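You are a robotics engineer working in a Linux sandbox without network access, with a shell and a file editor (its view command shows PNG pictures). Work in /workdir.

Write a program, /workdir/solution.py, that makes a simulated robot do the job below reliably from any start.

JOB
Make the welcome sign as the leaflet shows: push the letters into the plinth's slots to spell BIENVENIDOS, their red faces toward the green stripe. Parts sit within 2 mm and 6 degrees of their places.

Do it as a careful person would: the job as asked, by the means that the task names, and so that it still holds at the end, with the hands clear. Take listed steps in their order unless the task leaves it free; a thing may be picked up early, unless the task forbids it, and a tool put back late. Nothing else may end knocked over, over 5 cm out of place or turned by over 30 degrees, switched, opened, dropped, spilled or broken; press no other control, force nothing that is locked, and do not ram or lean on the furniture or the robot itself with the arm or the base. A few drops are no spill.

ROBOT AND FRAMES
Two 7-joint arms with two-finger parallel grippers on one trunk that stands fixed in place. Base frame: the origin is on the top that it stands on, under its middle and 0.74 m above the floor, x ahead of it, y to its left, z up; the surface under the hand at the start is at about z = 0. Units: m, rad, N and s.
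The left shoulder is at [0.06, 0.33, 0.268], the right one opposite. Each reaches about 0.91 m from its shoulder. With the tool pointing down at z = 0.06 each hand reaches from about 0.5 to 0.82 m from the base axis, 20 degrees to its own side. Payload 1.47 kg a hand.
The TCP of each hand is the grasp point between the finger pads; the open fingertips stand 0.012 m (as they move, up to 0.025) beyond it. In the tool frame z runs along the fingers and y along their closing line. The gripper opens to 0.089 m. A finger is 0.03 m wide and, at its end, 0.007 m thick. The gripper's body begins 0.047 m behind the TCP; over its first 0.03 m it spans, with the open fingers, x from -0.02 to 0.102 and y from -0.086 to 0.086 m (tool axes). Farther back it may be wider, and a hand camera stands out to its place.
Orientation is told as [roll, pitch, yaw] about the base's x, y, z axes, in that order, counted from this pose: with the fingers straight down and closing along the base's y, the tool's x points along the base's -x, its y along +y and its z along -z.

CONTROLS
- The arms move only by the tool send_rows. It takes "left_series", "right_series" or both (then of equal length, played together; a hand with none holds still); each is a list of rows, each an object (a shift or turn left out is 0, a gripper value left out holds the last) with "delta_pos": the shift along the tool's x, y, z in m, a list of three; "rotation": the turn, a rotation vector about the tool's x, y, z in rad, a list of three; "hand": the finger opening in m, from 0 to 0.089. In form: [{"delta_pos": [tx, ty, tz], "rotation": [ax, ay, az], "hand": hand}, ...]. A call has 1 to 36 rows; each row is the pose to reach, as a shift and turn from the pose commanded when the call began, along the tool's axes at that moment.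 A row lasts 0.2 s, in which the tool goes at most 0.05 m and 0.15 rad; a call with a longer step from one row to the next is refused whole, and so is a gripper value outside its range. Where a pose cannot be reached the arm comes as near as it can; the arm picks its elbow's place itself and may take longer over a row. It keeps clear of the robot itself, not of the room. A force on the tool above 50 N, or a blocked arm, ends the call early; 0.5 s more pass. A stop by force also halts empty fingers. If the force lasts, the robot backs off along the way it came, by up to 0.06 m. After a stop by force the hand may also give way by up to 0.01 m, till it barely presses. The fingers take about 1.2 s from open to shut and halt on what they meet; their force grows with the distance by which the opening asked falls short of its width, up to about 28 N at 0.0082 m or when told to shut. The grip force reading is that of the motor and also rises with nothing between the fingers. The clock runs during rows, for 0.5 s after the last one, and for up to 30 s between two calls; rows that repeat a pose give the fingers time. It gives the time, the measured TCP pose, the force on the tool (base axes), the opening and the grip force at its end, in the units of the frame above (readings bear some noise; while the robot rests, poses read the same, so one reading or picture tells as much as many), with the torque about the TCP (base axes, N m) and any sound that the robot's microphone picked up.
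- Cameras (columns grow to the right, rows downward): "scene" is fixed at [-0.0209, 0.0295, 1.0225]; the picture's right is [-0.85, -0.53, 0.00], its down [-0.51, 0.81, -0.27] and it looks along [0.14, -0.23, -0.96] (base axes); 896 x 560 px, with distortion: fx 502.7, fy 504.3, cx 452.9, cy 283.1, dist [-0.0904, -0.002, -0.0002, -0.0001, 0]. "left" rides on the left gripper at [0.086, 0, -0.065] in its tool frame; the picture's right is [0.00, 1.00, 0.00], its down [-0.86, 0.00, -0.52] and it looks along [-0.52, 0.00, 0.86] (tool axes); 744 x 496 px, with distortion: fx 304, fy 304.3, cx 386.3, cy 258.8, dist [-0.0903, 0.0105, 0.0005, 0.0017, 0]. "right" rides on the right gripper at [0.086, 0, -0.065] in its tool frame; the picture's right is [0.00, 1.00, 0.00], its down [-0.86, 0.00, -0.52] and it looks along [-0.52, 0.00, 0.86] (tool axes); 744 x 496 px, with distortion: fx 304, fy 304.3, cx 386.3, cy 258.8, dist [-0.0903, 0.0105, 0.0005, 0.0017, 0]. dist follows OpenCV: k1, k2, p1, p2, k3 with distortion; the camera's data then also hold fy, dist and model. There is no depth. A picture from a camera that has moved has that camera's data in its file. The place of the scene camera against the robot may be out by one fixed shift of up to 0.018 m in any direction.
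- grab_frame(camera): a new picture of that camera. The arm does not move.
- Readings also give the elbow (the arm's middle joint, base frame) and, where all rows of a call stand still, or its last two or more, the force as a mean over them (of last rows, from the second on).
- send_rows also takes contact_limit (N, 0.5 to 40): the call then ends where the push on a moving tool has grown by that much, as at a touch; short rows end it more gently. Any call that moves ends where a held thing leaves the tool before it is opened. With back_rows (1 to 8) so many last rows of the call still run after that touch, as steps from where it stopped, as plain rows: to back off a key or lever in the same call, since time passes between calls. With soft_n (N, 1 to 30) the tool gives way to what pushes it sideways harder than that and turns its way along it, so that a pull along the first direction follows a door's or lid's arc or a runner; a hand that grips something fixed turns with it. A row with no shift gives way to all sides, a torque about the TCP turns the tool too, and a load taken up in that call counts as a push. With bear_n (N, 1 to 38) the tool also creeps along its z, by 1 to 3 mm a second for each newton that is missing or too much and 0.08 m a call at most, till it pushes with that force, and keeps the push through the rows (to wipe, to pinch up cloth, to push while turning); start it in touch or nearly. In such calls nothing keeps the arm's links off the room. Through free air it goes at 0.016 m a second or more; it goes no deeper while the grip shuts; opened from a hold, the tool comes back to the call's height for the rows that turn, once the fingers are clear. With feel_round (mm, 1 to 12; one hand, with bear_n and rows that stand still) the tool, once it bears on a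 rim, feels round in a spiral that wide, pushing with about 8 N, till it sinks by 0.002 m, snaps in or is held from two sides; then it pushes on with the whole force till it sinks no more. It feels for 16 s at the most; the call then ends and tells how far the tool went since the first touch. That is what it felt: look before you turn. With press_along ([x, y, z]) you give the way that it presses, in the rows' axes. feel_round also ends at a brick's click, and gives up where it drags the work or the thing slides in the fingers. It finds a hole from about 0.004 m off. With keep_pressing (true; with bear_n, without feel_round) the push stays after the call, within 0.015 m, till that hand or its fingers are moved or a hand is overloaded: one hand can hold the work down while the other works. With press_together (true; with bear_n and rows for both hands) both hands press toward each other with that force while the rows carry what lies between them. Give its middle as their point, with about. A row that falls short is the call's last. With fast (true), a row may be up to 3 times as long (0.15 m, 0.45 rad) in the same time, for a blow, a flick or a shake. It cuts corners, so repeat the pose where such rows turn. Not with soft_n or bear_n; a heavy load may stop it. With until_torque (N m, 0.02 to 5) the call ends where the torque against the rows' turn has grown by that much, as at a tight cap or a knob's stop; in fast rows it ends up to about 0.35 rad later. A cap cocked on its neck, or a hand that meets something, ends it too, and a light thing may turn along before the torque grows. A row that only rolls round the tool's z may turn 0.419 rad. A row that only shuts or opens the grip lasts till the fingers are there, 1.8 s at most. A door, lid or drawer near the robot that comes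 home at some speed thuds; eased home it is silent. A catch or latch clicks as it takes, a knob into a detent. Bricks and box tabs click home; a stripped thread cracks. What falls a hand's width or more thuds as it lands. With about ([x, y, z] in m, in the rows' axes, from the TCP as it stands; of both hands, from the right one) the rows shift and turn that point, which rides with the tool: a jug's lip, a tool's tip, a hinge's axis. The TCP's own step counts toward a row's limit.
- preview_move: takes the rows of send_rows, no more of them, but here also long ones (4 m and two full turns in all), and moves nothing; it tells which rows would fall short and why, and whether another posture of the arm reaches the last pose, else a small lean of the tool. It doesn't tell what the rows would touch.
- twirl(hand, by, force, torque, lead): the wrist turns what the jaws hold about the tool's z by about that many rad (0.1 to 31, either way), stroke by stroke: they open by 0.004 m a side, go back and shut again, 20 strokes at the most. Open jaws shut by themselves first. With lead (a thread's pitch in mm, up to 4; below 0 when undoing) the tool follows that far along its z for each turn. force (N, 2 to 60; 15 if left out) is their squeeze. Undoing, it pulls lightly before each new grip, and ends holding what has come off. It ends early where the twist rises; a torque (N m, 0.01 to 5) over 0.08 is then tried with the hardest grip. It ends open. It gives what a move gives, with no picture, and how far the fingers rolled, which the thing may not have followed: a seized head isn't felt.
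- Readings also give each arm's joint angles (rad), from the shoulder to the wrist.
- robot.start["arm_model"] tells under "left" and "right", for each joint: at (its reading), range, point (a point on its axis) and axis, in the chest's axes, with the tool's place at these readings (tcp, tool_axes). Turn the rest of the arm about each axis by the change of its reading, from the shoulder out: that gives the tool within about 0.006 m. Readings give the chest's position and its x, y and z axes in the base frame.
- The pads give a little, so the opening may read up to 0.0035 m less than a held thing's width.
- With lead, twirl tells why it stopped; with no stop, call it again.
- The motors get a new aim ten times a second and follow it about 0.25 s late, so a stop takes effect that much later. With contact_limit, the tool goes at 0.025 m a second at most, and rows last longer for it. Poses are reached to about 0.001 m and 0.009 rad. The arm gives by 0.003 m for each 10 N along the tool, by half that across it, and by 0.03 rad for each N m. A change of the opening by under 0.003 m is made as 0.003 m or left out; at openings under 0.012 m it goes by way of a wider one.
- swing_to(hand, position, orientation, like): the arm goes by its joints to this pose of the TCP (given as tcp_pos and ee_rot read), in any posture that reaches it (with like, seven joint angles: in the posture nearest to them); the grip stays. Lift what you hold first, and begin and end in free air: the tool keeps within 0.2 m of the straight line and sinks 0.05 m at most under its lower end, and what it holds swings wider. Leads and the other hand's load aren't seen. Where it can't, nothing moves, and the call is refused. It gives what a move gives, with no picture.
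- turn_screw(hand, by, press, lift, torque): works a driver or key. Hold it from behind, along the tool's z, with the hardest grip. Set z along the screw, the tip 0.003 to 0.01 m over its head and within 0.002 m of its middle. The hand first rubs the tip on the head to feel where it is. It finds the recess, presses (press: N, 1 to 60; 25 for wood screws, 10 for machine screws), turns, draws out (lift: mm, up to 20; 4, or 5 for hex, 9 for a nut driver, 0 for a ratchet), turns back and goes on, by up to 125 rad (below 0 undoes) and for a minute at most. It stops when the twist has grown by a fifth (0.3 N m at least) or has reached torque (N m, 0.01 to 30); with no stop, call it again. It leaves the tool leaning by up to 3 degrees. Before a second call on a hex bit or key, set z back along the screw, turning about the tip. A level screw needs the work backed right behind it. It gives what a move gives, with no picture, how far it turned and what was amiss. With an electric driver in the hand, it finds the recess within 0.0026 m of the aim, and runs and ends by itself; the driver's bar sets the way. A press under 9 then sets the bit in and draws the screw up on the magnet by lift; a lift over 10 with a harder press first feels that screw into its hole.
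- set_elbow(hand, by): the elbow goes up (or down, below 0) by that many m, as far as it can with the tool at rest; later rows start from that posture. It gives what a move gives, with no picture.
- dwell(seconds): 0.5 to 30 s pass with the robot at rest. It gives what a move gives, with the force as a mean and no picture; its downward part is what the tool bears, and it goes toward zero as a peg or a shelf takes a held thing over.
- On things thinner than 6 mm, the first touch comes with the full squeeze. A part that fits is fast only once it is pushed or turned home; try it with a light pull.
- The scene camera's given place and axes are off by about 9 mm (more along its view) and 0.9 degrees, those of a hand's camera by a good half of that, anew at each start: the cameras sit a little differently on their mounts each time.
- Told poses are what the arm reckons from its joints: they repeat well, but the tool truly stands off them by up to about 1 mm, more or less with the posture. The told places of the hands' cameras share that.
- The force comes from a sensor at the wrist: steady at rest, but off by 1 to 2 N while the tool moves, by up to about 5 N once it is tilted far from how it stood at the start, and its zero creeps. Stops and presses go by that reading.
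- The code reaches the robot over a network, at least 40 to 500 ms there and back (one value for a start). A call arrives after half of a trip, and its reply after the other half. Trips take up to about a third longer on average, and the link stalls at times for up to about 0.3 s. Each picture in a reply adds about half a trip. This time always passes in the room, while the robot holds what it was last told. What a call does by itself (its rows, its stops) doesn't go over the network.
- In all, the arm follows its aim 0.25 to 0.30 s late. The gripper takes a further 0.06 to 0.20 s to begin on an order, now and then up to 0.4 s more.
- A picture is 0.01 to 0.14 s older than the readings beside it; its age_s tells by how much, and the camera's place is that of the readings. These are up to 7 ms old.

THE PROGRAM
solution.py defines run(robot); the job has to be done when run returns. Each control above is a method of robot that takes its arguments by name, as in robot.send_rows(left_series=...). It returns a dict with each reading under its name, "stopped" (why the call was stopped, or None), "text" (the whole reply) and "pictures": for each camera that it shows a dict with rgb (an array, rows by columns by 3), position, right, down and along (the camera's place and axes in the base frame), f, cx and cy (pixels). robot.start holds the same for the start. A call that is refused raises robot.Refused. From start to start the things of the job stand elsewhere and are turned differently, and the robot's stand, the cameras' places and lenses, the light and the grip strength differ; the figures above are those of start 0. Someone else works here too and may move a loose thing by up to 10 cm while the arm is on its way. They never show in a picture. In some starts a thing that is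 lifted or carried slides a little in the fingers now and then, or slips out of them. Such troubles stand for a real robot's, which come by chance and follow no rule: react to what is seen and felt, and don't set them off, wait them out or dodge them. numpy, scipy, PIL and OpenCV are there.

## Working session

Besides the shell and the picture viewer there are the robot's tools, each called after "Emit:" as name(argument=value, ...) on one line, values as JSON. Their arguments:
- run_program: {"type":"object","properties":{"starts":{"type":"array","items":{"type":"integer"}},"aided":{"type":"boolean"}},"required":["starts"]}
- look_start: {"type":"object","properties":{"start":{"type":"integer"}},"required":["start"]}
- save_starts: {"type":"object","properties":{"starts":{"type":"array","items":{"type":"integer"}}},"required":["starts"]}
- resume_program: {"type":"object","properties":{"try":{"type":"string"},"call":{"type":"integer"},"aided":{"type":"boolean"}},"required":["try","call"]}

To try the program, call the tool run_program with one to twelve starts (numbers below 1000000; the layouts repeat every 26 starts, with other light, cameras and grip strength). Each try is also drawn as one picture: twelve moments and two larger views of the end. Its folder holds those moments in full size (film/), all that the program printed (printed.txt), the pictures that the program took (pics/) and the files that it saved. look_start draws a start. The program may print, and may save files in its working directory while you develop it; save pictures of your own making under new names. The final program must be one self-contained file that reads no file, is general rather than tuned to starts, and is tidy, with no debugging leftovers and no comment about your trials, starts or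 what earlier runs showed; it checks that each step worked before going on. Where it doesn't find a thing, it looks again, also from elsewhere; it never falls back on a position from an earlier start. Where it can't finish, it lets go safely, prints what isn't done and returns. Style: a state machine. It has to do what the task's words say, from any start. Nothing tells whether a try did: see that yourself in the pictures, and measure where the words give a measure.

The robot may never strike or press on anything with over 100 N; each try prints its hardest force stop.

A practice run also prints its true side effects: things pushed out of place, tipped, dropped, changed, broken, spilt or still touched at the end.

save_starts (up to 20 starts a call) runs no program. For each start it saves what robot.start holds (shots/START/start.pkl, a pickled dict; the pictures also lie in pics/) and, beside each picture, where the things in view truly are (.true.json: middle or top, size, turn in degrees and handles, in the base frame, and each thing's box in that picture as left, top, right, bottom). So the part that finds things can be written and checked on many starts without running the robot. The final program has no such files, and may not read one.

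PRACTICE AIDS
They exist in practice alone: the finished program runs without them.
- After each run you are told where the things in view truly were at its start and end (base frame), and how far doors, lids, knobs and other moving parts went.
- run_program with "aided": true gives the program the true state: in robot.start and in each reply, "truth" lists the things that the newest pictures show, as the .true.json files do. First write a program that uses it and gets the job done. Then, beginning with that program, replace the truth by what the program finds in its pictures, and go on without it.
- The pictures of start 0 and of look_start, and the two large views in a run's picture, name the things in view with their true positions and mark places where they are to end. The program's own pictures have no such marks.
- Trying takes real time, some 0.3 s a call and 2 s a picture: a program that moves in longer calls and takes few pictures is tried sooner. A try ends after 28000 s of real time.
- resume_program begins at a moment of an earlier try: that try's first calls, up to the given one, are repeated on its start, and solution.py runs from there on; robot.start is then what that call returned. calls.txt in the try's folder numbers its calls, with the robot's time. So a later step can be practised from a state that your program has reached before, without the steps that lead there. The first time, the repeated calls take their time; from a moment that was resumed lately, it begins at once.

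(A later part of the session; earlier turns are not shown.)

```bash
cd /workdir; cat dev/src/f4_loose.py dev/src/f3_hold.py; cat /tmp/b4.py /tmp/fake.py; cat dev/exp8.py dev/devlog.py
```

```text
# ---------------------------------------------------------------------------------------------
# Finding a loose letter among the known things
# ---------------------------------------------------------------------------------------------

RED_PAINT, BARE_WOOD, DARK_EDGE = range(3)
ANY_COLOUR = [RED_PAINT, BARE_WOOD, DARK_EDGE]
PRINT_WIDTH = 0.372             # of the red print in the middle of the leaflet

# A box: the pose of its middle, its half lengths, and which of the letters' colours it may show.
Box = namedtuple("Box", "frame half colours")


def box(frame, corner, opposite, colours=ANY_COLOUR):
    return Box(frame @ pose(np.add(corner, opposite) / 2), abs(np.subtract(corner, opposite)) / 2, colours)


def slab(top, length, width, depth, colours):
    return box(top, (-length / 2, -width / 2, -depth), (length / 2, width / 2, 0), colours)


def box_distance(points, boxes):
    """How far each point is from the nearest box; below zero inside of one."""
    least = np.full(points.shape[:-1], np.inf)
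    for frame, half, _ in boxes:
        beyond = abs(apply(inverse(frame), points)) - half
        outside = np.linalg.norm(np.maximum(beyond, 0), axis=-1)
        least = np.minimum(least, outside + np.minimum(beyond.max(axis=-1), 0))
    return least


def letter_box(glyph, place):
    return box(place, (-glyph.half_width, -THICKNESS / 2, 0), (glyph.half_width, THICKNESS / 2, LETTER_HEIGHT))


def fixture_boxes(plinth, racks):
    slots = [seat(plinth, x) for x in SLOT_X] + [seat(rack, *spot) for rack in racks for spot in RACK_SLOTS]
    return ([box(np.eye(4), (-3, -3, -0.01), (-0.01, 3, 0)),
             slab(plinth, PLINTH_LENGTH, PLINTH_WIDTH, 0.0005, [BARE_WOOD]),
             slab(raised(plinth, -0.0005), PLINTH_LENGTH, PLINTH_WIDTH, PLINTH_HEIGHT, [DARK_EDGE])]
            + [slab(rack, RACK_LENGTH, RACK_WIDTH, 0.0005, []) for rack in racks]
            + [slab(raised(rack, -0.0005), RACK_LENGTH, RACK_WIDTH, RACK_HEIGHT, [DARK_EDGE]) for rack in racks]
            + [slab(slot, SLOT_LENGTH, SLOT_WIDTH, 0.001, [BARE_WOOD, DARK_EDGE]) for slot in slots])


def easel_box(easel):
    face = easel.foot @ pose(turn=(LEAFLET_SLOPE, 0, 0))
    return box(face, (-easel.half_width, 0, -0.1), (easel.half_width, LEAFLET_LENGTH, 0.001))


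def fingertip(gap):
    """How far the fingertips stand beyond the TCP: the fingers swing on links."""
    return np.sqrt(0.055 ** 2 - (gap / 2 - 0.009) ** 2) - 0.03


def gripper_boxes(tool, gap):
    tip, inner = fingertip(gap), gap / 2
    joints = ((0, 0.017, 0, FINGER_THICKNESS), (0.017, 0.037, 0, 0.011), (0.037, 0.054, 0, 0.021),
              (0.054, 0.1, -inner, 0.038))
    fingers = [box(tool, (-FINGER_WIDTH / 2, side * (inner + inside), tip - start),
                   (FINGER_WIDTH / 2, side * (inner + outside), tip - end))
               for start, end, inside, outside in joints for side in (-1, 1)]
    return fingers + [box(tool, (-0.022, -0.05, -0.077), (0.022, 0.05, -0.047)),
                      box(tool, (-0.04, -0.055, -0.15), (0.04, 0.055, -0.077)),
                      box(tool, (0.06, -0.025, -0.11), (0.105, 0.025, -0.047))]


def cast(picture, boxes):
    """For each pixel, how far off the nearest box is and which colours it may show, with some leeway."""
    pixels = lattice(*(np.arange(0.5, size, 2) for size in picture.size)).transpose(1, 0, 2)
    rays, eye = picture.rays(pixels).T.astype(np.float32), picture.frame[:3, 3]
    depth, colours = np.full(rays.shape[1], 9, np.float32), np.zeros((rays.shape[1], 3), np.uint8)
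    for frame, half, shown in boxes:
        start = apply(inverse(frame), eye)[:, None].astype(np.float32)
        slopes = 1 / (frame[:3, :3].T.astype(np.float32) @ rays + 1e-9)
        middle, spread = -start * slopes, abs(slopes) * half[:, None].astype(np.float32)
        enter, leave = (middle - spread).max(axis=0), (middle + spread).min(axis=0)
        hit = (enter > 0) & (enter < leave) & (enter < depth)
        depth[hit], colours[hit] = enter[hit], np.isin(ANY_COLOUR, shown)
    depth = cv2.erode(depth.reshape(pixels.shape[:2]), np.ones((3, 3)))
    colours = cv2.dilate(colours.reshape(*pixels.shape[:2], 3), np.ones((5, 5)))
    return [cv2.resize(image, tuple(picture.size), interpolation=cv2.INTER_NEAREST) for image in (depth, colours)]


class Evidence:
    """What a picture tells of a letter that is not among the known boxes.

    A letter's colour speaks for it where the boxes do not explain it; any other colour speaks against it.
    """

    def __init__(self, picture, boxes, gap):
        self.picture = picture
        self.supports = [support for support in boxes if support.colours == [DARK_EDGE]]
        self.depth, expected = cast(picture, boxes + gripper_boxes(picture.tool, gap))
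        rgb = cv2.GaussianBlur(picture.rgb, (0, 0), 0.6)
        light = np.maximum(rgb[..., 0], 1.3 * rgb[..., 1])
        line = (light < 0.6 * cv2.morphologyEx(light, cv2.MORPH_CLOSE, np.ones((11, 11)))) & ~is_green(rgb)
        seen = np.stack((is_red(rgb), is_tan(rgb), line | is_brown(rgb)), axis=-1)
        self.news = (seen & (expected == 0)).astype(np.float32)
        seen[..., BARE_WOOD] = is_tan(rgb, 0.82)        # wood with a sheen on it looks like the walls
        self.votes = self.news - ~seen
        self.softened = {}

    def soft_votes(self, leeway):
        """The votes for points that may be this many pixels off, with the depth of the known things."""
        if leeway not in self.softened:
            votes = cv2.dilate(self.votes, np.ones((leeway // 2 * 2 + 1,) * 2))
            self.softened[leeway] = np.dstack((cv2.GaussianBlur(votes, (0, 0), 0.7 + leeway / 2), self.depth))
        return self.softened[leeway]

    def weigh(self, surface, places, leeway):
        """How many pixels each patch of a letter's surface would cover at each place, and their votes."""
        seen_from = (inverse(self.picture.frame) @ places).astype(np.float32)
        axes = seen_from[:, :3, :3].transpose(0, 2, 1)
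        points = surface.points @ axes + seen_from[:, None, :3, 3]
        distances = np.linalg.norm(points, axis=-1)
        found = sample(self.soft_votes(leeway), self.picture.pixels(points))
        areas = -dot(surface.areas @ axes, points) / distances ** 3 * self.picture.focal.prod()
        areas *= (areas > 0) & (distances < found[..., 3] + 0.004)
        return areas, found[:, np.arange(len(surface.colours)), surface.colours]


def find_leaflet(evidences, guess):
    """The easel on whose face the pictures agree about the leaflet's red print; None if they do not."""
    face = lattice(np.arange(-0.45, 0.45, 0.004), np.arange(0.02, LEAFLET_LENGTH, 0.004), [0]).reshape(-1, 3)
    face = apply(pose(turn=(LEAFLET_SLOPE, 0, 0)), face)
    inks = [cv2.GaussianBlur(evidence.news[..., RED_PAINT], (0, 0), 1.5) for evidence in evidences]

    def agreement(foot):
        points = apply(foot, face)
        ink = np.array([sample(image, evidence.picture.project(points)) for image, evidence in zip(inks, evidences)])
        return (ink.sum(axis=0) ** 2 - (ink ** 2).sum(axis=0)) / 2

    foot = guess
    for step, shifts, turns in ((0.008, 14, 10), (0.002, 4, 4)):
        tried = lattice([0], np.arange(-shifts, shifts + 1) * step, np.arange(-turns, turns + 1) * step * 5)
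        foot = max((slid(foot, values) for values in tried.reshape(-1, 3)), key=lambda at: agreement(at).sum())
    printed = np.sort(face[agreement(foot) > 0.5, 0])
    NOTE("leaflet", len(printed), printed[[3, -4]] if len(printed) > 8 else None)
    if len(printed) < 80 or printed[-4] - printed[3] > LEAFLET_WIDTH:
        return None
    first, last = printed[[3, -4]]
    doubt = abs(PRINT_WIDTH - (last - first)) + 0.002
    return Easel(slid(foot, ((first + last) / 2, 0, 0)), (LEAFLET_WIDTH + doubt) / 2)


# Patches of a letter's surface: where they are, their areas as outward vectors, their colours.
Surface = namedtuple("Surface", "points areas colours")


def surface_of(glyph, spacing):
    flat = lattice(np.arange(-0.0195, 0.02, spacing), np.arange(spacing / 2 - TAB_LENGTH, LETTER_HEIGHT, spacing))
    flat = flat.reshape(-1, 2)
    tab = (flat[:, 1] < 0) & (abs(flat[:, 0]) < TAB_WIDTH / 2)
    flat, tab = (column[tab | (glyph.depth_inside(flat) > 0)] for column in (flat, tab))
    parts = [(on_side(flat, side), np.tile((0, side * spacing ** 2, 0), (len(flat), 1)),
              np.where(tab | (side == BACK), BARE_WOOD, RED_PAINT)) for side in (FRONT, BACK)]
    outline = np.vstack((glyph.loops[0][:1], TAB, glyph.loops[0][1:]))
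    for loop in [outline] + glyph.loops[1:]:
        loop = np.vstack((loop, loop[:1]))
        run = np.append(0, np.cumsum(np.linalg.norm(np.diff(loop, axis=0), axis=1)))
        ends = np.column_stack([np.interp(np.linspace(0, run[-1], int(run[-1] / spacing)), run, axis)
                                for axis in loop.T])
        for side in (-0.5, 0.5):
            outward = on_side(np.diff(ends, axis=0)[:, ::-1] * (1, -1), 0) * THICKNESS / 2
            parts.append((on_side((ends[1:] + ends[:-1]) / 2, side), outward, np.full(len(outward), DARK_EDGE)))
    points, areas, colours = map(np.concatenate, zip(*parts))
    return Surface(points.astype(np.float32), areas.astype(np.float32), colours)


def jiggled(places, shifts, turns):
    """Letters' poses, shifted and turned about their middles by amounts in the base frame."""
    moved = places @ pose(LETTER_MIDDLE)
    moved[..., :3, :3] = Rotation.from_rotvec(turns.reshape(-1, 3)).as_matrix().reshape(*turns.shape, 3) @ moved[..., :3, :3]
    moved[..., :3, 3] += shifts
    return moved @ pose(-LETTER_MIDDLE)


# A letter's pose, the votes for it in each picture, and the share of its surface that the pictures deny.
Find = namedtuple("Find", "place votes denied")


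def settle(evidences, glyph, places, stages, rng, pinched=None):
    """The pose near the given ones that the evidence bears out best, by ever finer random steps.

    A stage is the leeway in pixels, the size of the steps and how many poses are followed up.
    A letter that is pinched along an axis can only turn about that.
    """
    corners, freedom = glyph.corners, np.eye(3) if pinched is None else np.outer(pinched, pinched)
    for leeway, step, kept in stages:
        surface = surface_of(glyph, min(0.002 + leeway * 0.0004, 0.005))

        def merit(tried):
            points = corners @ np.swapaxes(tried[..., :3, :3], -1, -2) + tried[..., None, :3, 3]
            above = np.where(corners[:, 2] < 0, np.inf, box_distance(points, evidences[0].supports))
            sunk = np.maximum(-np.minimum(above, points[..., 2]).min(axis=-1), 0)
            votes = sum(dot(*evidence.weigh(surface, tried.reshape(-1, 4, 4), leeway)) for evidence in evidences)
            return votes.reshape(sunk.shape) - 2e5 * len(evidences) * sunk

        places = places[np.argsort(-merit(places))[:kept]]
        for _ in range(5):
            steps = rng.normal(0, step, (2, len(places), 40, 3)) * rng.uniform(0, 1.5, (2, len(places), 40, 1))
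            steps[:, :, 0] = 0
            tried = jiggled(np.repeat(places[:, None], 40, axis=1), steps[0], steps[1] @ freedom / 0.02)
            places = tried[np.arange(len(tried)), merit(tried).argmax(axis=1)]
    place = places[merit(places).argmax()]
    areas, votes = np.concatenate([evidence.weigh(surface, place[None], 0) for evidence in evidences], axis=2)[:, 0]
    return Find(place, areas @ votes / len(evidences), areas[votes < -0.5].sum() / (areas.sum() + 1e-9))


ROUGH_STAGES = ((8, 0.005, 40), (4, 0.003, 16))
FINE_STAGES = ((2, 0.0015, 12), (0, 0.0008, 8), (0, 0.0004, 3))
HELD_STAGES = ((8, 0.004, 12), (4, 0.002, 12), (0, 0.002, 8), (0, 0.001, 8), (0, 0.0007, 4), (0, 0.0004, 3))


def likely_spots(evidences, around, within):
    """The points where the pictures show most of the letters' colours unexplained, the likeliest first."""
    span = np.arange(-within, within, 0.006)
    grid = lattice(around[0] + span, around[1] + span, (0.005, 0.024, 0.043, 0.06, 0.075)).reshape(-1, 3)
    total, seen = np.zeros(len(grid)), np.zeros(len(grid))
    for evidence in evidences:
        news = cv2.GaussianBlur(evidence.news @ np.float32((1, 1, 0.5)), (0, 0), 9)
        found = sample(np.dstack((news, evidence.depth)), evidence.picture.project(grid))
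        visible = np.linalg.norm(grid - evidence.picture.frame[:3, 3], axis=1) < found[:, 1] + 0.01
        total, seen = total + np.sqrt(found[:, 0]) * visible, seen + visible
    scores, spots = total / (seen + 0.5), []
    while scores.max() > 0.12 and len(spots) < 4:
        spots.append(grid[scores.argmax()])
        scores[np.linalg.norm(grid[:, :2] - spots[-1][:2], axis=1) < 0.035] = 0
    return spots


def levelled(place):
    """A letter that seems to lie nearly flat on the bench, a rack or the plinth lies quite flat."""
    middle, normal = apply(place, LETTER_MIDDLE), place[:3, 1] * np.sign(place[2, 1])
    for level in np.array((0, RACK_HEIGHT, PLINTH_HEIGHT)) + THICKNESS / 2:
        if normal[2] > np.cos(0.1) and abs(middle[2] - level) < 0.002:
            return pose((*middle[:2], level), np.cross(normal, UP)) @ pose(-middle) @ place
    return place


def locate(evidences, glyph, spot, rng):
    """The letter's pose near a spot: flat, upright, on its side or leaning."""
    rests = Rotation.create_group("O").as_matrix()
    yaws = Rotation.from_rotvec(np.outer(np.radians(np.arange(0, 90, 10)), UP)).as_matrix()
    turns = np.concatenate((np.tile((yaws[:, None] @ rests).reshape(-1, 3, 3), (8, 1, 1)),
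                            Rotation.from_quat(rng.normal(size=(1000, 4))).as_matrix()))
    places = np.tile(np.eye(4), (len(turns), 1, 1))
    places[:, :3, :3] = turns
    places[:, :3, 3] = spot - turns @ LETTER_MIDDLE + rng.normal(0, 0.007, (len(turns), 3))
    rough = settle(evidences, glyph, places, ROUGH_STAGES + FINE_STAGES[:1], rng).place
    flips = [pose(middle, np.pi * axis) @ pose(-middle) for axis in np.eye(4, 3)
             for middle in (LETTER_MIDDLE, LETTER_HEIGHT / 2 * UP)]
    return settle(evidences, glyph, np.repeat(rough @ flips, 2, axis=0), ROUGH_STAGES[1:] + FINE_STAGES, rng)


# ---------------------------------------------------------------------------------------------
# A letter in the fingers.  Its hold is its pose in the tool's frame.  It is gripped from above by its
# faces, with the hand's camera ahead of it in reading direction.
# ---------------------------------------------------------------------------------------------

OPENING = 0.03
GRIP_HEIGHT = 0.051             # of the TCP over the letter's foot
MOST_TILT = 0.3                 # of a letter in the fingers, if it is to go into its slot
PIVOT = 0.02                    # beyond the TCP: a pushed letter turns between the fingertips
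SLIDE_SPREADS = np.array([0.0012, 0.005, 0.025])


def usual_hold(glyph):
    """A narrow letter is gripped off its middle, so that the fingers miss the letter before it."""
    ahead = max(FINGER_WIDTH / 2 + 0.0005 - glyph.half_width, 0)
    return inverse(pose((ahead, 0, GRIP_HEIGHT), (np.pi, 0, 0)))


def slipped(hold, slide):
    """The hold after a slide between the pads: along the tool's x, along its z and about its y."""
    return pose((slide[0], 0, slide[1] + PIVOT), (0, slide[2], 0)) @ raised(hold, -PIVOT)


def slide_between(before, after):
    step = raised(after, -PIVOT) @ inverse(raised(before, -PIVOT))
    return np.array([step[0, 3], step[2, 3], turn_of(step)[1]])


def rim_bearings(eye, hold, glyph):
    """The angles under which the hand's camera, at eye in the tool's frame, sees a held letter's corners."""
    x, _, z = (apply(hold, on_side(glyph.rim, 0)) - eye).T
    return np.arctan2(z, -x), np.hypot(x, z)


def outline_spread(picture, hold, glyph):
    """How far, in rad, a held letter's dark outline reaches beyond what is expected, at its top and at its foot.

    Where an end of the outline does not show against its background, that is infinite.
    """
    eye = picture.mount[:3, 3]
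    corners, distances = rim_bearings(eye, hold, glyph)
    beyond = np.arange(-np.ptp(corners) / 2, 0.2, 0.0008)
    spread = np.full(2, np.inf)
    for end, (sense, corner) in enumerate(((-1, corners.argmin()), (1, corners.argmax()))):
        scan = corners[corner] + sense * beyond
        arc = eye[::2] + distances[corner] * np.column_stack((-np.cos(scan), np.sin(scan)))
        light = np.mean([picture.colours_at(apply(picture.tool, on_side(arc, side)))[:, :2]
                         for side in (-0.3, 0, 0.3)], axis=(0, 2))
        lit = np.flatnonzero(np.minimum(light[:-12], light[12:]) > 0.24)
        if len(lit) and 12 <= lit[0] < len(light) - 16:
            edge = slice(lit[0] - 12, lit[0] + 16)
            rising = np.maximum.accumulate(light[edge])
            spread[end] = np.interp((rising[0] + rising[-1]) / 2, rising, beyond[edge])
    return spread


def estimate_hold(picture, hold, glyph, resting=False):
    """The hold that explains the letter's outline in a picture, and maybe that it is resting on the plinth."""
    spread = outline_spread(picture, hold, glyph)

    def outline(slide):
        corners = rim_bearings(picture.mount[:3, 3], slipped(hold, slide), glyph)[0]
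        return np.array([-corners.min(), corners.max()])

    def errors(slide):
        top, foot = np.where(np.isfinite(spread), outline(slide) - outline(np.zeros(3)) - spread, 0) / (0.005, 0.003)
        along, down, turn = slide / SLIDE_SPREADS
        found = [foot, along, *np.arcsinh((top, down, turn))]       # these three are at times far off
        if resting:
            lowest = apply(picture.tool @ slipped(hold, slide), on_side(glyph.rim, 0))[:, 2].min()
            found.append((lowest - PLINTH_HEIGHT) / 0.0004)
        return found

    fits = [least_squares(errors, (0, sag, 0), x_scale=SLIDE_SPREADS) for sag in (0.0, 0.02)]
    return slipped(hold, min(fits, key=lambda result: result.cost).x)


exec(open('/workdir/dev/lib.py').read())
exec(open('/tmp/fake.py').read())
log=[e for e in runlog('022_start116') if 'n' in e]
e=[e for e in log if e['n']==225][0];job=job_at(e);arm=job.arm=job.cell.arms['right']
print(job.hold)
T=list(laying_tools(job.letter.glyph,job.hold,arm.gap,job.boxes()));print(len(T))
for tool in T[:24]:
    o=[]
    for way in ((hovering(tool),),(hovering(tool),tool),(hovering(tool), tool, backed(tool, 0.05), hovering(backed(tool, 0.05)))):
        s,c=job.space.working_postures('right',way,PARKED,WHOLE_HAND);o.append((len(s),round(c.max(),4) if len(c) else 0))
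    print(tool[:3,3],tool[:3,2],o)
class FakeRobot:
    class Refused(Exception): pass
    def __init__(s):
        s.start={}
        for h in HANDS:
            T=tool_at(h,PARKED);s.start.update({h+'_tcp_pos':T[:3,3],h+'_ee_rot':Rotation.from_matrix(T[:3,:3]@TOOL_DOWN).as_euler('xyz'),h+'_joint angles':PARKED,h+'_finger_gap':0.03})
def job_for(s):
    j=SignMaker(FakeRobot());d=s['es'][0]['job'];j.note_plinth(d['plinth']);j.racks=d['racks'];j.stock=[Letter(GLYPHS[g],p) for g,p in d['stock']];j.empty=list(range(min(d['filled'],10),11))
    j.space.leaflet=Easel(leaflet_of(s),0.215);return j
def job_at(e):
    d=e['job'];j=SignMaker(FakeRobot());j.note_plinth(d['plinth']);j.racks=d['racks'];j.stock=[Letter(GLYPHS[g],p) for g,p in d['stock']];j.empty=d['empty']
    j.space.leaflet=d['leaflet'] and Easel(*d['leaflet']);j.letter=Letter(GLYPHS[d['letter']],d['place']);j.hold=d['hold'];j.cell.readings.update(e['reply']);return j
_rng=np.random.default_rng(int(_tm.time()*1000))
def _drop(job):
    arm=job.arm
    goal=arm.best_of(*job.putting_postures(arm.hand,job.hold))
    route=[arm.joints]+job.space.route(arm.hand,arm.joints,goal,arm.other.joints)
    u=_rng.random()
    if u<0.1 and arm.tool[2,2]<-0.99 and arm.tool[2,3]<0.2:
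        arm.go(raised(arm.aim,-_rng.uniform(0.0,0.06)))
        arm.send([{"hand":0.016}]);return
    if u>0.75:
        for via in route[1:]: arm.swing(via)
        arm.go(job.beside_slot(_rng.uniform(0.02,0.09))@inverse(job.hold));arm.send([{"hand":0.016}]);return
    L=np.array([np.linalg.norm(tool_at(arm.hand,a)[:3,3]-tool_at(arm.hand,b)[:3,3])+0.02 for a,b in zip(route,route[1:])])
    k=_rng.choice(len(L),p=L/L.sum());s=_rng.uniform(0,0.9)
    for via in route[1:k+1]: arm.swing(via)
    q=route[k]+s*(route[k+1]-route[k])
    arm.swing(q)
    q2=q+(route[k+1]-q)*min(1,0.09/(L[k]*(1-s)))
    move=inverse(arm.aim)@tool_at(arm.hand,q2);n=max(3,int(np.ceil(np.linalg.norm(turn_of(move))/0.14)))
    arm.send([{"delta_pos":(move[:3,3]*i/n).tolist(),"rotation":(turn_of(move)*i/n).tolist(),**({"hand":0.016} if i==2 else {})} for i in range(1,n+1)])
    arm.aim=arm.tool
_carry=SignMaker.carry;_dropped=set();_P=0.45
def _c(job):
    if job.empty[0] in _dropped: return _carry(job)
    _dropped.add(job.empty[0])
    if _rng.random()>_P: return _carry(job)
    _drop(job);job.arm.grip(0.0);job.setbacks-=1;job.fumbles-=1
    raise Setback('INJECTED '+job.letter.glyph.name)
SignMaker.carry=_c


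import pickle as _pk, time as _tm, traceback as _tb
np.set_printoptions(precision=4, suppress=True, linewidth=220)
_LOG=[];TRUTH={};_OUT=[]
def NOTE(*a): _OUT.append(' '.join(map(str,a)))
_print=print
def print(*a): NOTE('>>>',*a);_print(*a)
_call=Cell.call
def _logged(self, control, **a):
    try: r=_call(self, control, **a)
    except Setback as e:
        NOTE('   !!',e);_LOG.append(dict(control=control,args=a,refused=str(e)));raise
    if 'truth' in r: TRUTH['now']=r['truth']
    e=dict(control=control,args=a,reply={k:v for k,v in r.items() if k!='pictures'},tools={h:self.arms[h].tool for h in HANDS},joints={h:self.arms[h].joints for h in HANDS},gaps={h:self.arms[h].gap for h in HANDS},mounts={h:self.arms[h].mount for h in HANDS},n=len(_LOG)+1,job=_snap())
    _LOG.append(e)
    if control=='grab_frame':
        T=self.arms[a['camera']].tool if a['camera']!='scene' else np.eye(4)
        near=[t for t in r.get('truth',[]) if 'letter' in t['name'] and np.linalg.norm(np.array(t['centre'])-apply(T,(0,0,0.032)))<0.03]
        NOTE(f"   #{len(_LOG)} pic {a['camera']}", *[(t['name'][11:],'in tool',(apply(inverse(T),t['centre'])*1000).round(1),t['tilt']) for t in near])
    elif control=='dwell': pass
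    elif control=='preview_move':
        NOTE(f"   #{len(_LOG)} preview {r['text'][:200]}")
    else:
        h=a.get('hand') or ('left' if 'left_series' in a else 'right')
        extra=[l[:120] for l in r['text'].split('\n') if not l.startswith(('left_','right_','clock','chest','head','pictures','truth','stopped')) and 'joints allow' not in l]
        mm=lambda v:' '.join('%.1f'%(x*1000) for x in v)
        NOTE(f"   #{len(_LOG)} {r['clock']} {control[:5]} {h[0]} [{mm(r[h+'_tcp_pos'])}] [{' '.join('%.1f'%x for x in np.degrees(r[h+'_ee_rot']))}] F{r[h+'_force']} g{r[h+'_finger_gap']*1000:.1f}", f"q{np.round(r[h+'_joint angles'],1).tolist()}".replace(' ','') if control=='swing_to' else '', ' '.join(f'{k[:4]}={v}' for k,v in a.items() if k in('contact_limit','bear_n','feel_round','soft_n')), (r['stopped'] or '').split(': ',1)[-1].split(';')[0][:70], *extra)
    return r
Cell.call=_logged
_JOB=[]
def _snap():
    if not _JOB: return {}
    j=_JOB[0];return dict(plinth=j.plinth,filled=11-len(j.empty),empty=list(j.empty),hold=j.hold,letter=j.letter and j.letter.glyph.name,racks=list(j.racks),stock=[(l.glyph.name,l.place) for l in j.stock],easel=j.space.far_side,leaflet=j.space.leaflet and tuple(j.space.leaflet),place=j.letter and j.letter.place)
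def run(robot):
    try:
        _JOB.append(SignMaker(robot))
        if '_run' in globals(): _run(_JOB[0])
        else: _JOB[0].run()
    except Exception: print(_tb.format_exc())
    _pk.dump(_LOG,open('log.pkl','wb'));open('notes.txt','w').write('\n'.join(_OUT)+'\n')
    _print('filled',11-len(_JOB[0].empty),'calls',len(_LOG),'clock',_JOB[0].cell.readings['clock'])
def down(x,y,z,yaw,pitch=0,roll=0): return tool_pose((x,y,z),np.radians([roll,pitch,yaw]))
def _truth_near(p):
    T=[t for t in TRUTH.get('now',[]) if 'letter' in t['name']]
    if not T: return None
    t=min(T,key=lambda t:np.linalg.norm(np.array(t['centre'])-p));return t['name'][11:],((p-np.array(t['centre']))*1000).round(1).tolist(),t['tilt']
_pg=SignMaker.plan_gathering
def _pg2(job):
    P=job.letter.place;NOTE('   vs truth',_truth_near(apply(P,LETTER_MIDDLE)),'tilt %.0f'%np.degrees(np.arccos(np.clip(P[2,2],-1,1))));return _pg(job)
SignMaker.plan_gathering=_pg2
```

```bash
cd /workdir; cat /tmp/sub.py; cat dev/lib.py | head -60; grep -n ">>>\|^==" runs/022_start116/notes.txt | sed -n 1,200p | tail -90 | cut -c1-150
```

```text
def sub(path, old, new, n=1):
    path='/workdir/dev/src/'+path if '/' not in path else path
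    s=open(path).read(); assert s.count(old)==n,(path,old,s.count(old)); open(path,'w').write(s.replace(old,new))
import glob,json,pickle,sys,time,os
from PIL import Image
exec(''.join(open(f).read() for f in sorted(glob.glob('/workdir/dev/src/*.py'))))
def NOTE(*a): print("   note",*a)
np.set_printoptions(precision=4, suppress=True, linewidth=220)
def load(path,tool,mount=None):
    d=json.load(open(path[:-4]+'.json'));d['rgb']=np.array(Image.open(path).convert('RGB'))
    p=Picture(d,tool,inverse(tool)@told_camera(d) if mount is None else mount);p.path=path;p.raw=d['rgb'];return p
def pics(run,cam): return [load(f) for f in sorted(glob.glob(f'/workdir/runs/{run}/pics/*_{cam}.png'))]
def yaw_of(P): return np.degrees(np.arctan2(P[1,0],P[0,0]))
def draw(p,pts,sc=2,col=(255,0,255),img=None):
    if img is None: img=cv2.resize(p.raw[...,::-1],None,fx=sc,fy=sc,interpolation=cv2.INTER_CUBIC)
    for u,v in p.project(pts): cv2.circle(img,(int(((u+.5)*sc-.5)*16),int(((v+.5)*sc-.5)*16)),12,col,-1,cv2.LINE_AA,4)
    return img
def runlog(run):
    log=pickle.load(open(f'/workdir/runs/{run}/log.pkl','rb'))
    fs=sorted(glob.glob(f'/workdir/runs/{run}/pics/*.png'),key=lambda f:int(os.path.basename(f).split('_')[0]));fs=[f for f in fs if '/000_' not in f]
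    g=[e for e in log if e['control']=='grab_frame']
    assert len(g)==len(fs),(len(g),len(fs))
    for e,f in zip(g,fs): e['file']=f;e['cam']=e['args']['camera']
    return log
def pic_of(e,mount=None): return load(e['file'],e['tools'][e['cam']],(e['mounts'].get(e['cam']) if mount is None else mount))
sys.path.append('/workdir/dev');from mont import mont
198:== RECOVER
200:== CARRY
202:== ALIGN
215:== INSERT
224:>>> INSERT: the E does not go home
225:== RECOVER
227:== LAY_DOWN
228:>>> The E has to be put down and gripped afresh.
238:== FIND_LEAFLET
252:== SEARCH
272:== GATHER
283:== LAY_DOWN
284:>>> The E has to be put down and gripped afresh.
285:>>> LAY_DOWN: there is no free place on the bench
286:== RECOVER
288:== LAY_DOWN
289:>>> The E has to be put down and gripped afresh.
290:>>> LAY_DOWN: there is no free place on the bench
291:== RECOVER
293:== LAY_DOWN
294:>>> The E has to be put down and gripped afresh.
295:>>> LAY_DOWN: there is no free place on the bench
296:== RECOVER
298:== LAY_DOWN
299:>>> The E has to be put down and gripped afresh.
300:>>> LAY_DOWN: there is no free place on the bench
301:== RECOVER
303:== LAY_DOWN
304:>>> The E has to be put down and gripped afresh.
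305:>>> LAY_DOWN: there is no free place on the bench
306:== RECOVER
308:== LAY_DOWN
309:>>> The E has to be put down and gripped afresh.
310:>>> LAY_DOWN: there is no free place on the bench
311:== RECOVER
313:== LAY_DOWN
314:>>> The E has to be put down and gripped afresh.
315:>>> LAY_DOWN: there is no free place on the bench
316:== RECOVER
318:== LAY_DOWN
319:>>> The E has to be put down and gripped afresh.
320:>>> LAY_DOWN: there is no free place on the bench
321:== RECOVER
323:== LAY_DOWN
324:>>> The E has to be put down and gripped afresh.
325:>>> LAY_DOWN: there is no free place on the bench
326:== RECOVER
328:== LAY_DOWN
329:>>> The E has to be put down and gripped afresh.
330:>>> LAY_DOWN: there is no free place on the bench
331:== RECOVER
333:== LAY_DOWN
334:>>> The E has to be put down and gripped afresh.
335:>>> LAY_DOWN: there is no free place on the bench
336:== RECOVER
338:== LAY_DOWN
339:>>> The E has to be put down and gripped afresh.
340:>>> LAY_DOWN: there is no free place on the bench
341:== RECOVER
343:== LAY_DOWN
344:>>> The E has to be put down and gripped afresh.
345:>>> LAY_DOWN: there is no free place on the bench
346:== RECOVER
348:== LAY_DOWN
349:>>> The E has to be put down and gripped afresh.
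350:>>> LAY_DOWN: there is no free place on the bench
351:== RECOVER
353:== LAY_DOWN
354:>>> The E has to be put down and gripped afresh.
355:>>> LAY_DOWN: there is no free place on the bench
356:== RECOVER
358:== LAY_DOWN
359:>>> The E has to be put down and gripped afresh.
360:>>> LAY_DOWN: there is no free place on the bench
361:== RECOVER
363:== LAY_DOWN
364:>>> The E has to be put down and gripped afresh.
365:>>> LAY_DOWN: there is no free place on the bench
366:== RECOVER
368:== LAY_DOWN
369:>>> The E has to be put down and gripped afresh.
370:>>> LAY_DOWN: there is no free place on the bench
371:== RECOVER
373:== LAY_DOWN
374:>>> The E has to be put down and gripped afresh.
375:>>> LAY_DOWN: there is no free place on the bench
376:== GIVE_UP
377:>>> Not done: the E in slot 3, the N in slot 4, the V in slot 5, the E in slot 6, the N in slot 7, the I in slot 8, the D in slot 9, the O in slot
379:>>> GIVE_UP: there is no free place on the bench
380:== FINISH
```

```bash
cd /workdir; sed -n 226,284p runs/022_start116/notes.txt | cut -c1-190
```

```text
   #170 290.7 send_ r [178.5 -50.7 183.0] [0.1 -7.7 99.4] F[0.4, 0.1, -0.1] g8.9   
== LAY_DOWN
>>> The E has to be put down and gripped afresh.
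   #171 293.4 swing r [150.4 26.8 208.4] [-0.1 0.5 157.6] F[0.3, -0.4, 0.1] g8.9 q[0.7,-0.4,0.6,2.4,0.2,1.1,1.5]  
   #172 295.5 swing r [168.1 78.2 190.4] [0.1 -7.2 -140.9] F[0.4, -0.1, -0.1] g8.9 q[-0.0,-0.1,1.3,2.2,0.2,1.1,0.4]  
   #173 297.0 send_ r [168.1 78.4 97.3] [0.2 -7.6 -140.9] F[0.3, -0.1, 0.2] g8.9   
   #174 300.8 send_ r [167.6 78.6 57.6] [0.2 -7.6 -140.9] F[0.7, -0.1, 0.6] g8.9  cont=3 the force on the tool changed by as much as was asked
   #175 301.6 send_ r [167.5 78.3 58.7] [0.2 -7.6 -140.9] F[0.6, -0.1, 0.2] g8.9   
   #176 302.8 send_ r [167.6 78.3 58.7] [0.2 -7.6 -140.9] F[0.6, -0.1, 0.3] g25.1   
   #177 304.4 send_ r [172.6 82.5 108.6] [0.2 -7.6 -140.9] F[0.4, 0.0, 0.2] g25.1   
   #178 305.6 send_ r [173.6 82.5 189.7] [0.2 -7.5 -141.0] F[0.6, -0.3, 0.4] g25.1   
   #179 306.7 send_ r [173.2 82.6 190.0] [0.2 -7.5 -140.9] F[0.3, -0.1, 0.0] g30.5   
== FIND_LEAFLET
   #180 308.9 swing r [150.2 75.8 214.5] [1.1 -1.8 -88.6] F[0.4, 0.0, 0.3] g30.5 q[0.3,-0.3,1.0,2.2,0.3,1.1,-0.4]  
   #181 311.0 swing r [254.5 -91.9 198.2] [-0.2 0.0 -68.8] F[0.4, 0.0, 0.0] g30.5 q[-0.0,-0.8,0.8,2.6,0.6,1.2,-1.6]  
   #182 312.4 swing r [329.1 -119.6 339.6] [0.3 -34.9 -30.0] F[0.4, -0.2, 0.2] g30.5 q[0.0,-0.9,0.7,2.4,-0.0,1.2,-2.0]  
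   #184 pic right
   #185 315.4 swing r [223.4 -140.9 207.0] [-1.2 -9.6 -13.6] F[0.3, -0.1, 0.2] g30.5 q[0.4,-1.0,0.5,2.8,0.3,1.2,-2.3]  
   #186 317.5 swing r [150.2 -176.2 211.9] [-10.8 -14.6 27.6] F[0.4, -0.1, 0.1] g30.5 q[1.5,-1.2,-0.0,2.9,-0.3,1.5,-2.1]  
   #187 319.2 swing r [313.5 -180.5 339.3] [0.3 -34.7 0.1] F[0.1, 0.0, -0.1] g30.5 q[2.2,-1.4,-0.5,2.6,-1.1,2.0,-1.5]  
   #189 pic right
   #190 322.8 swing r [149.8 -193.8 200.1] [-0.3 2.4 -67.2] F[0.5, 0.1, 0.2] g30.5 q[1.6,-1.4,-0.4,2.9,-0.4,1.6,-0.5]  
   #191 326.1 swing r [235.6 -359.4 210.3] [0.7 0.0 82.5] F[0.2, 0.0, 0.2] g30.5 q[0.1,-1.2,-0.2,2.9,-0.2,1.4,1.7]  
   #192 328.0 swing r [329.4 -241.8 339.0] [0.3 -35.0 29.9] F[0.0, -0.1, 0.3] g30.5 q[0.1,-1.2,0.0,2.8,0.3,1.0,2.7]  
   #194 pic right
leaflet 415 [-0.23   0.122]
== SEARCH
   #195 332.2 swing r [210.1 -106.5 192.1] [0.8 -7.8 83.9] F[0.5, -0.2, 0.5] g30.5 q[0.6,-0.8,0.3,2.8,0.4,1.1,2.3]  
   #196 338.6 swing r [177.0 84.0 215.4] [0.1 0.1 30.4] F[0.4, -0.1, 0.0] g30.5 q[0.0,-0.3,1.2,2.2,0.4,1.1,-2.7]  
   #198 pic right
   #199 342.0 swing r [106.2 137.7 184.8] [13.5 45.0 -24.2] F[0.5, -0.1, 0.0] g30.5 q[0.1,-0.1,1.1,2.4,1.2,0.9,-2.3]  
   #200 345.3 swing r [150.2 62.3 217.9] [-5.4 -1.8 -141.9] F[0.2, 0.2, -0.3] g30.5 q[0.3,0.7,1.5,1.8,2.4,-1.3,-1.8]  
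   #201 346.5 swing r [158.7 73.4 215.4] [0.1 -0.1 -149.6] F[0.3, -0.1, 0.1] g30.5 q[0.5,0.6,1.2,1.7,2.5,-1.3,-1.8]  
   #203 pic right
rough [0.146  0.0565 0.005 ] [0.1486 0.0625 0.0264] (np.float64(770.8012301781062), np.float64(0.052931958400224535))
   #204 350.5 swing r [157.3 67.8 176.9] [0.2 -14.9 -150.0] F[0.5, -0.1, -0.4] g30.5 q[0.5,0.8,1.1,1.6,2.6,-1.4,-1.9]  
   #206 pic right
   #207 353.5 swing r [150.0 -5.4 202.5] [-1.0 -4.0 -123.7] F[0.4, 0.1, 0.4] g30.5 q[0.1,0.7,1.6,2.0,2.5,-1.3,-2.1]  
   #208 356.3 swing r [198.0 250.3 187.4] [-1.0 42.3 -74.6] F[0.4, 0.0, 0.0] g30.5 q[0.4,0.3,0.9,2.2,0.8,0.2,-1.3]  
   #209 358.3 swing r [180.1 62.6 195.9] [2.5 -21.3 -32.5] F[0.4, -0.1, 0.0] g30.5 q[0.6,-0.1,0.8,2.2,-0.3,1.1,-1.0]  
   #210 359.2 swing r [139.4 67.6 176.3] [-0.1 -14.9 -29.9] F[0.7, -0.3, 0.3] g30.5 q[0.6,-0.1,0.8,2.3,-0.2,1.1,-1.1]  
   #212 pic right
   #213 363.3 swing r [219.7 32.3 197.5] [-3.7 5.3 -137.4] F[0.4, -0.2, 0.3] g30.5 q[0.9,-0.3,0.2,2.5,0.1,0.9,0.3]  
   #214 366.7 swing r [148.3 52.1 176.5] [0.0 -15.2 90.1] F[0.3, -0.1, 0.3] g30.5 q[0.9,-0.4,0.4,2.6,0.4,0.6,2.6]  
   #216 pic right
close 3 [0.1468 0.0609 0.0173] (np.float64(1155.3437311071941), np.float64(0.048787936250760555)) [1.   0.03 0.02]
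== GATHER
   vs truth None tilt 89
gather right LAY_DOWN (0.020999999999999998, 0.009, array([-0.0208,  0.0228, -0.9995]), np.float64(0.011076580328847584)) [-6.0355  0.      1.8502] [-0.9997 -0.     -0.0245]
   #217 376.1 swing r [149.7 138.5 217.3] [-0.2 -2.3 125.4] F[0.4, 0.0, 0.5] g30.5 q[-0.3,-0.4,1.6,2.0,0.4,1.1,2.0]  
   #218 378.2 swing r [164.3 75.5 190.3] [-1.8 0.1 -137.8] F[0.9, -0.1, 0.2] g30.5 q[-0.4,0.7,1.8,2.3,-0.7,1.2,1.1]  
   #219 379.4 send_ r [164.3 75.4 190.1] [-1.8 0.1 -137.9] F[0.6, -0.2, 0.1] g21.3   
   #220 385.0 send_ r [163.8 75.3 64.0] [-1.8 0.0 -137.9] F[0.8, -0.1, 0.5] g21.3  cont=8 
   #221 387.2 send_ r [164.2 75.4 34.9] [-1.8 0.1 -137.9] F[0.4, -0.1, 0.4] g21.3  cont=4 
   #222 388.5 send_ r [163.6 75.9 34.6] [-1.8 0.1 -137.8] F[0.8, 0.0, 0.4] g9.2   
   #223 390.3 send_ r [164.4 74.8 64.5] [-1.8 0.1 -137.8] F[0.7, -0.1, 0.0] g9.2   
   #224 391.9 send_ r [164.4 75.0 190.2] [-1.8 0.1 -137.8] F[0.6, -0.1, -0.2] g9.2   
== LAY_DOWN
>>> The E has to be put down and gripped afresh.
```

View /workdir/runs/022_start116/film.png

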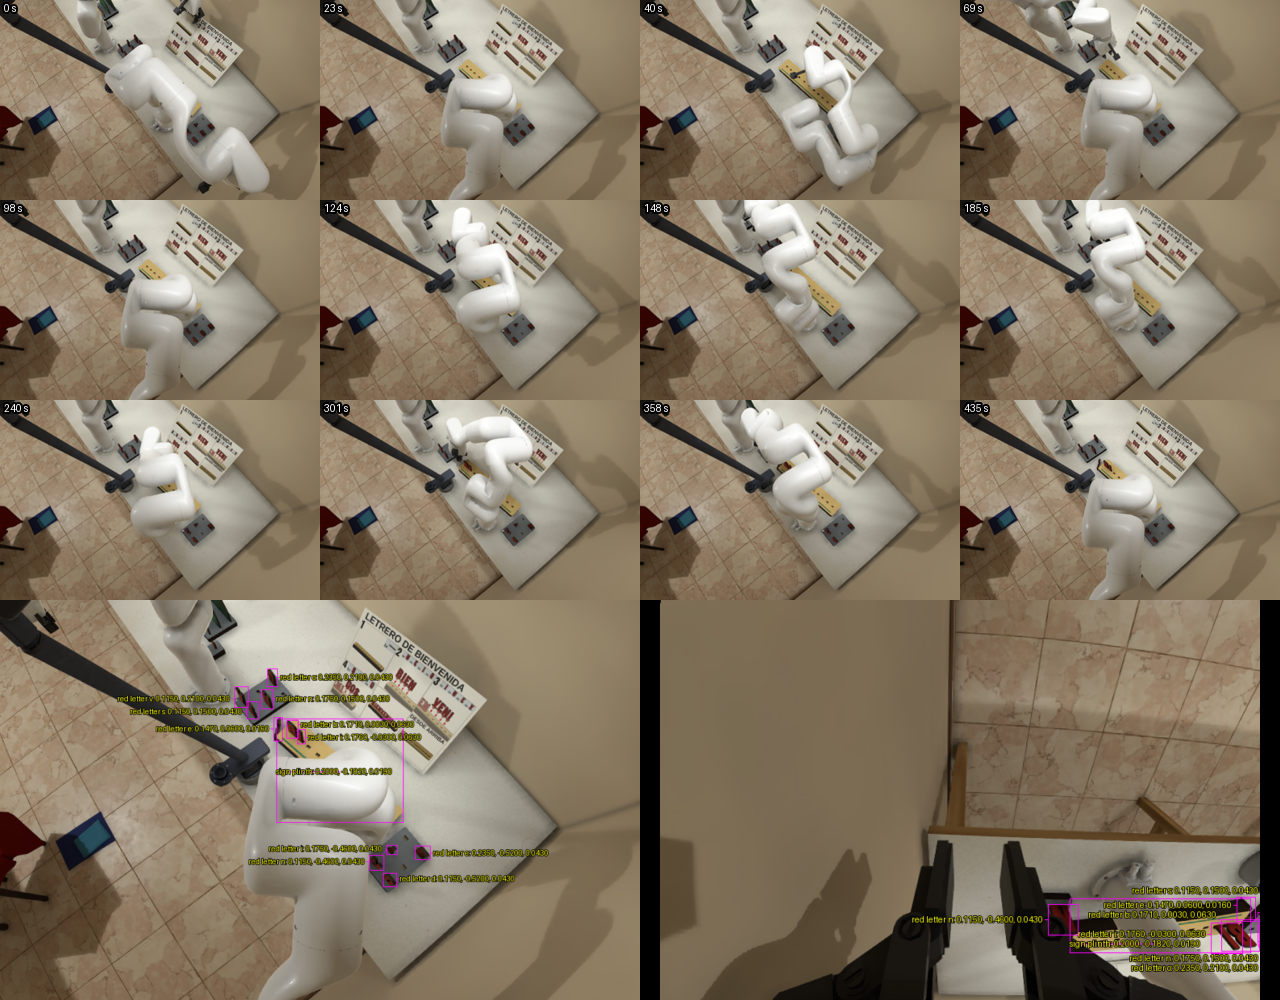

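```bash
cd /workdir; cat /tmp/sl.py | head -50; cat /tmp/t43.py; ls runs | tr '\n' ' '; ls shots | tr '\n' ' '
```

```text
exec(open('/workdir/dev/lib.py').read())
def NOTE(*a):pass
S=pickle.load(open('/tmp/S.pkl','rb'))
def leaflet_of(s):
    t=[t for ss in S if ss['run']==s['run'] for e in ss['es'] for t in e['reply']['truth'] if 'leaflet' in t['name'] and t['centre'][1]<0.3][0]
    return pose((*t['centre'][:2],0),np.radians(t['yaw'])*UP)@pose((0,-0.0965,0))
def boxes_of(s):
    j=s['es'][0]['job'];B=fixture_boxes(j['plinth'],j['racks'])+[letter_box(GLYPHS[g],p) for g,p in j['stock']]
    for t in s['all']:
        if t is not s['truth'] and abs(t['centre'][2]-0.063)<1e-3 and t['tilt']==0:
            x=apply(inverse(j['plinth']),t['centre'])[0];k=abs(SLOT_X-x).argmin();B.append(letter_box(GLYPHS[WORD[k]],seat(j['plinth'],SLOT_X[k])))
    return B+[box(leaflet_of(s)@pose(turn=(np.radians(60),0,0)),(-0.21,0,-0.005),(0.21,0.3,0))]
def overlay(p,glyph,place,size=220,span=0.11):
    c=apply(place,LETTER_MIDDLE);u,v=p.project(c[None])[0];sc=size/(span/np.linalg.norm(p.frame[:3,3]-c)*304)
    M=np.array([[sc,0,size/2-sc*u],[0,sc,size/2-sc*v]]);im=cv2.warpAffine(p.raw[...,::-1].copy(),M,(size,size),flags=cv2.INTER_CUBIC)
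    im=np.clip(im*1.25,0,255).astype(np.uint8)
    side=FRONT if (apply(place,LETTER_MIDDLE)-p.frame[:3,3])@place[:3,1]>0 else BACK
    for loop in [np.vstack((glyph.loops[0][:1],TAB,glyph.loops[0][1:]))]+glyph.loops[1:]:
        px=p.project(apply(place,on_side(loop,side)))@M[:,:2].T+M[:,2]
        cv2.polylines(im,[np.round(px*16).astype(np.int32)],True,(255,255,0) if side==FRONT else (255,0,0),1,cv2.LINE_AA,4)
    return im
def sheet(ims,cols,out='/workdir/dev/m1.png'):
    ims=list(ims)+[ims[0]*0]*(-len(ims)%cols);cv2.imwrite(out,np.vstack([np.hstack(ims[i:i+cols]) for i in range(0,len(ims),cols)]))
exec(open('/tmp/sl.py').read());exec(open('/tmp/fake.py').read())
R=pickle.load(open('/tmp/R.pkl','rb'))
for k,s in enumerate(S):
    t0=time.process_time();j=job_for(s);g=GLYPHS[s['name']];j.letter=Letter(g,R[k])
    try: gr,arm,q,on=j.plan_gathering()
    except Setback as e: print(k,s['name'],e,apply(R[k],LETTER_MIDDLE).round(3),len(list(clear_grasps(g,R[k],j.boxes()))));continue
    t1=time.process_time();j.arm=arm;j.hold=gr.hold;T=R[k]@inverse(gr.hold);x=''
    if on is State.HAND_OVER: q2=j.plan_meeting();x=None if q2 is None else (tool_at(arm.hand,q2)@gr.hold)[:3,3].round(2)
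    if on is State.LAY_DOWN: x=[t[:3,3].round(2) for t in laying_tools(g,gr.hold,gr.width,j.boxes())][:1]
    print(k,s['name'],arm.hand,on.name,'w %.0f/%.0f'%(gr.width*1000,gr.opening*1000),'lean %.0f'%np.degrees(np.arccos(-T[2,2])),'tip',(apply(inverse(gr.hold),fingertip(gr.width)*UP)*1000).round(0),'cam z %.0f'%(apply(inverse(gr.hold),CAMERA_ON_TOOL)[2]*1000),x,'%.1f+%.1fs'%(t1-t0,time.process_time()-t1),flush=True)
002_start1 004_start0 005_start9 006_start20 007_start20 008_start30 008_start44 008_start9 009_start9 010_start9 011_start20 012_start0 013_start0 014_start0 015_start0 016_start0 017_start0 017_start1 017_start2 017_start3 018_start15 018_start18 018_start2 018_start20 018_start4 018_start9 019_start10 019_start15 019_start24 019_start5 020_start15 020_start5 021_start15 021_start5 022_start104 022_start105 022_start107 022_start110 022_start111 022_start112 022_start114 022_start116 022_start117 022_start118 0 1 10 12 13 14 15 16 17 18 19 2 20 21 22 23 24 25 26 27 28 3 4 5 6 7 8 9 
```

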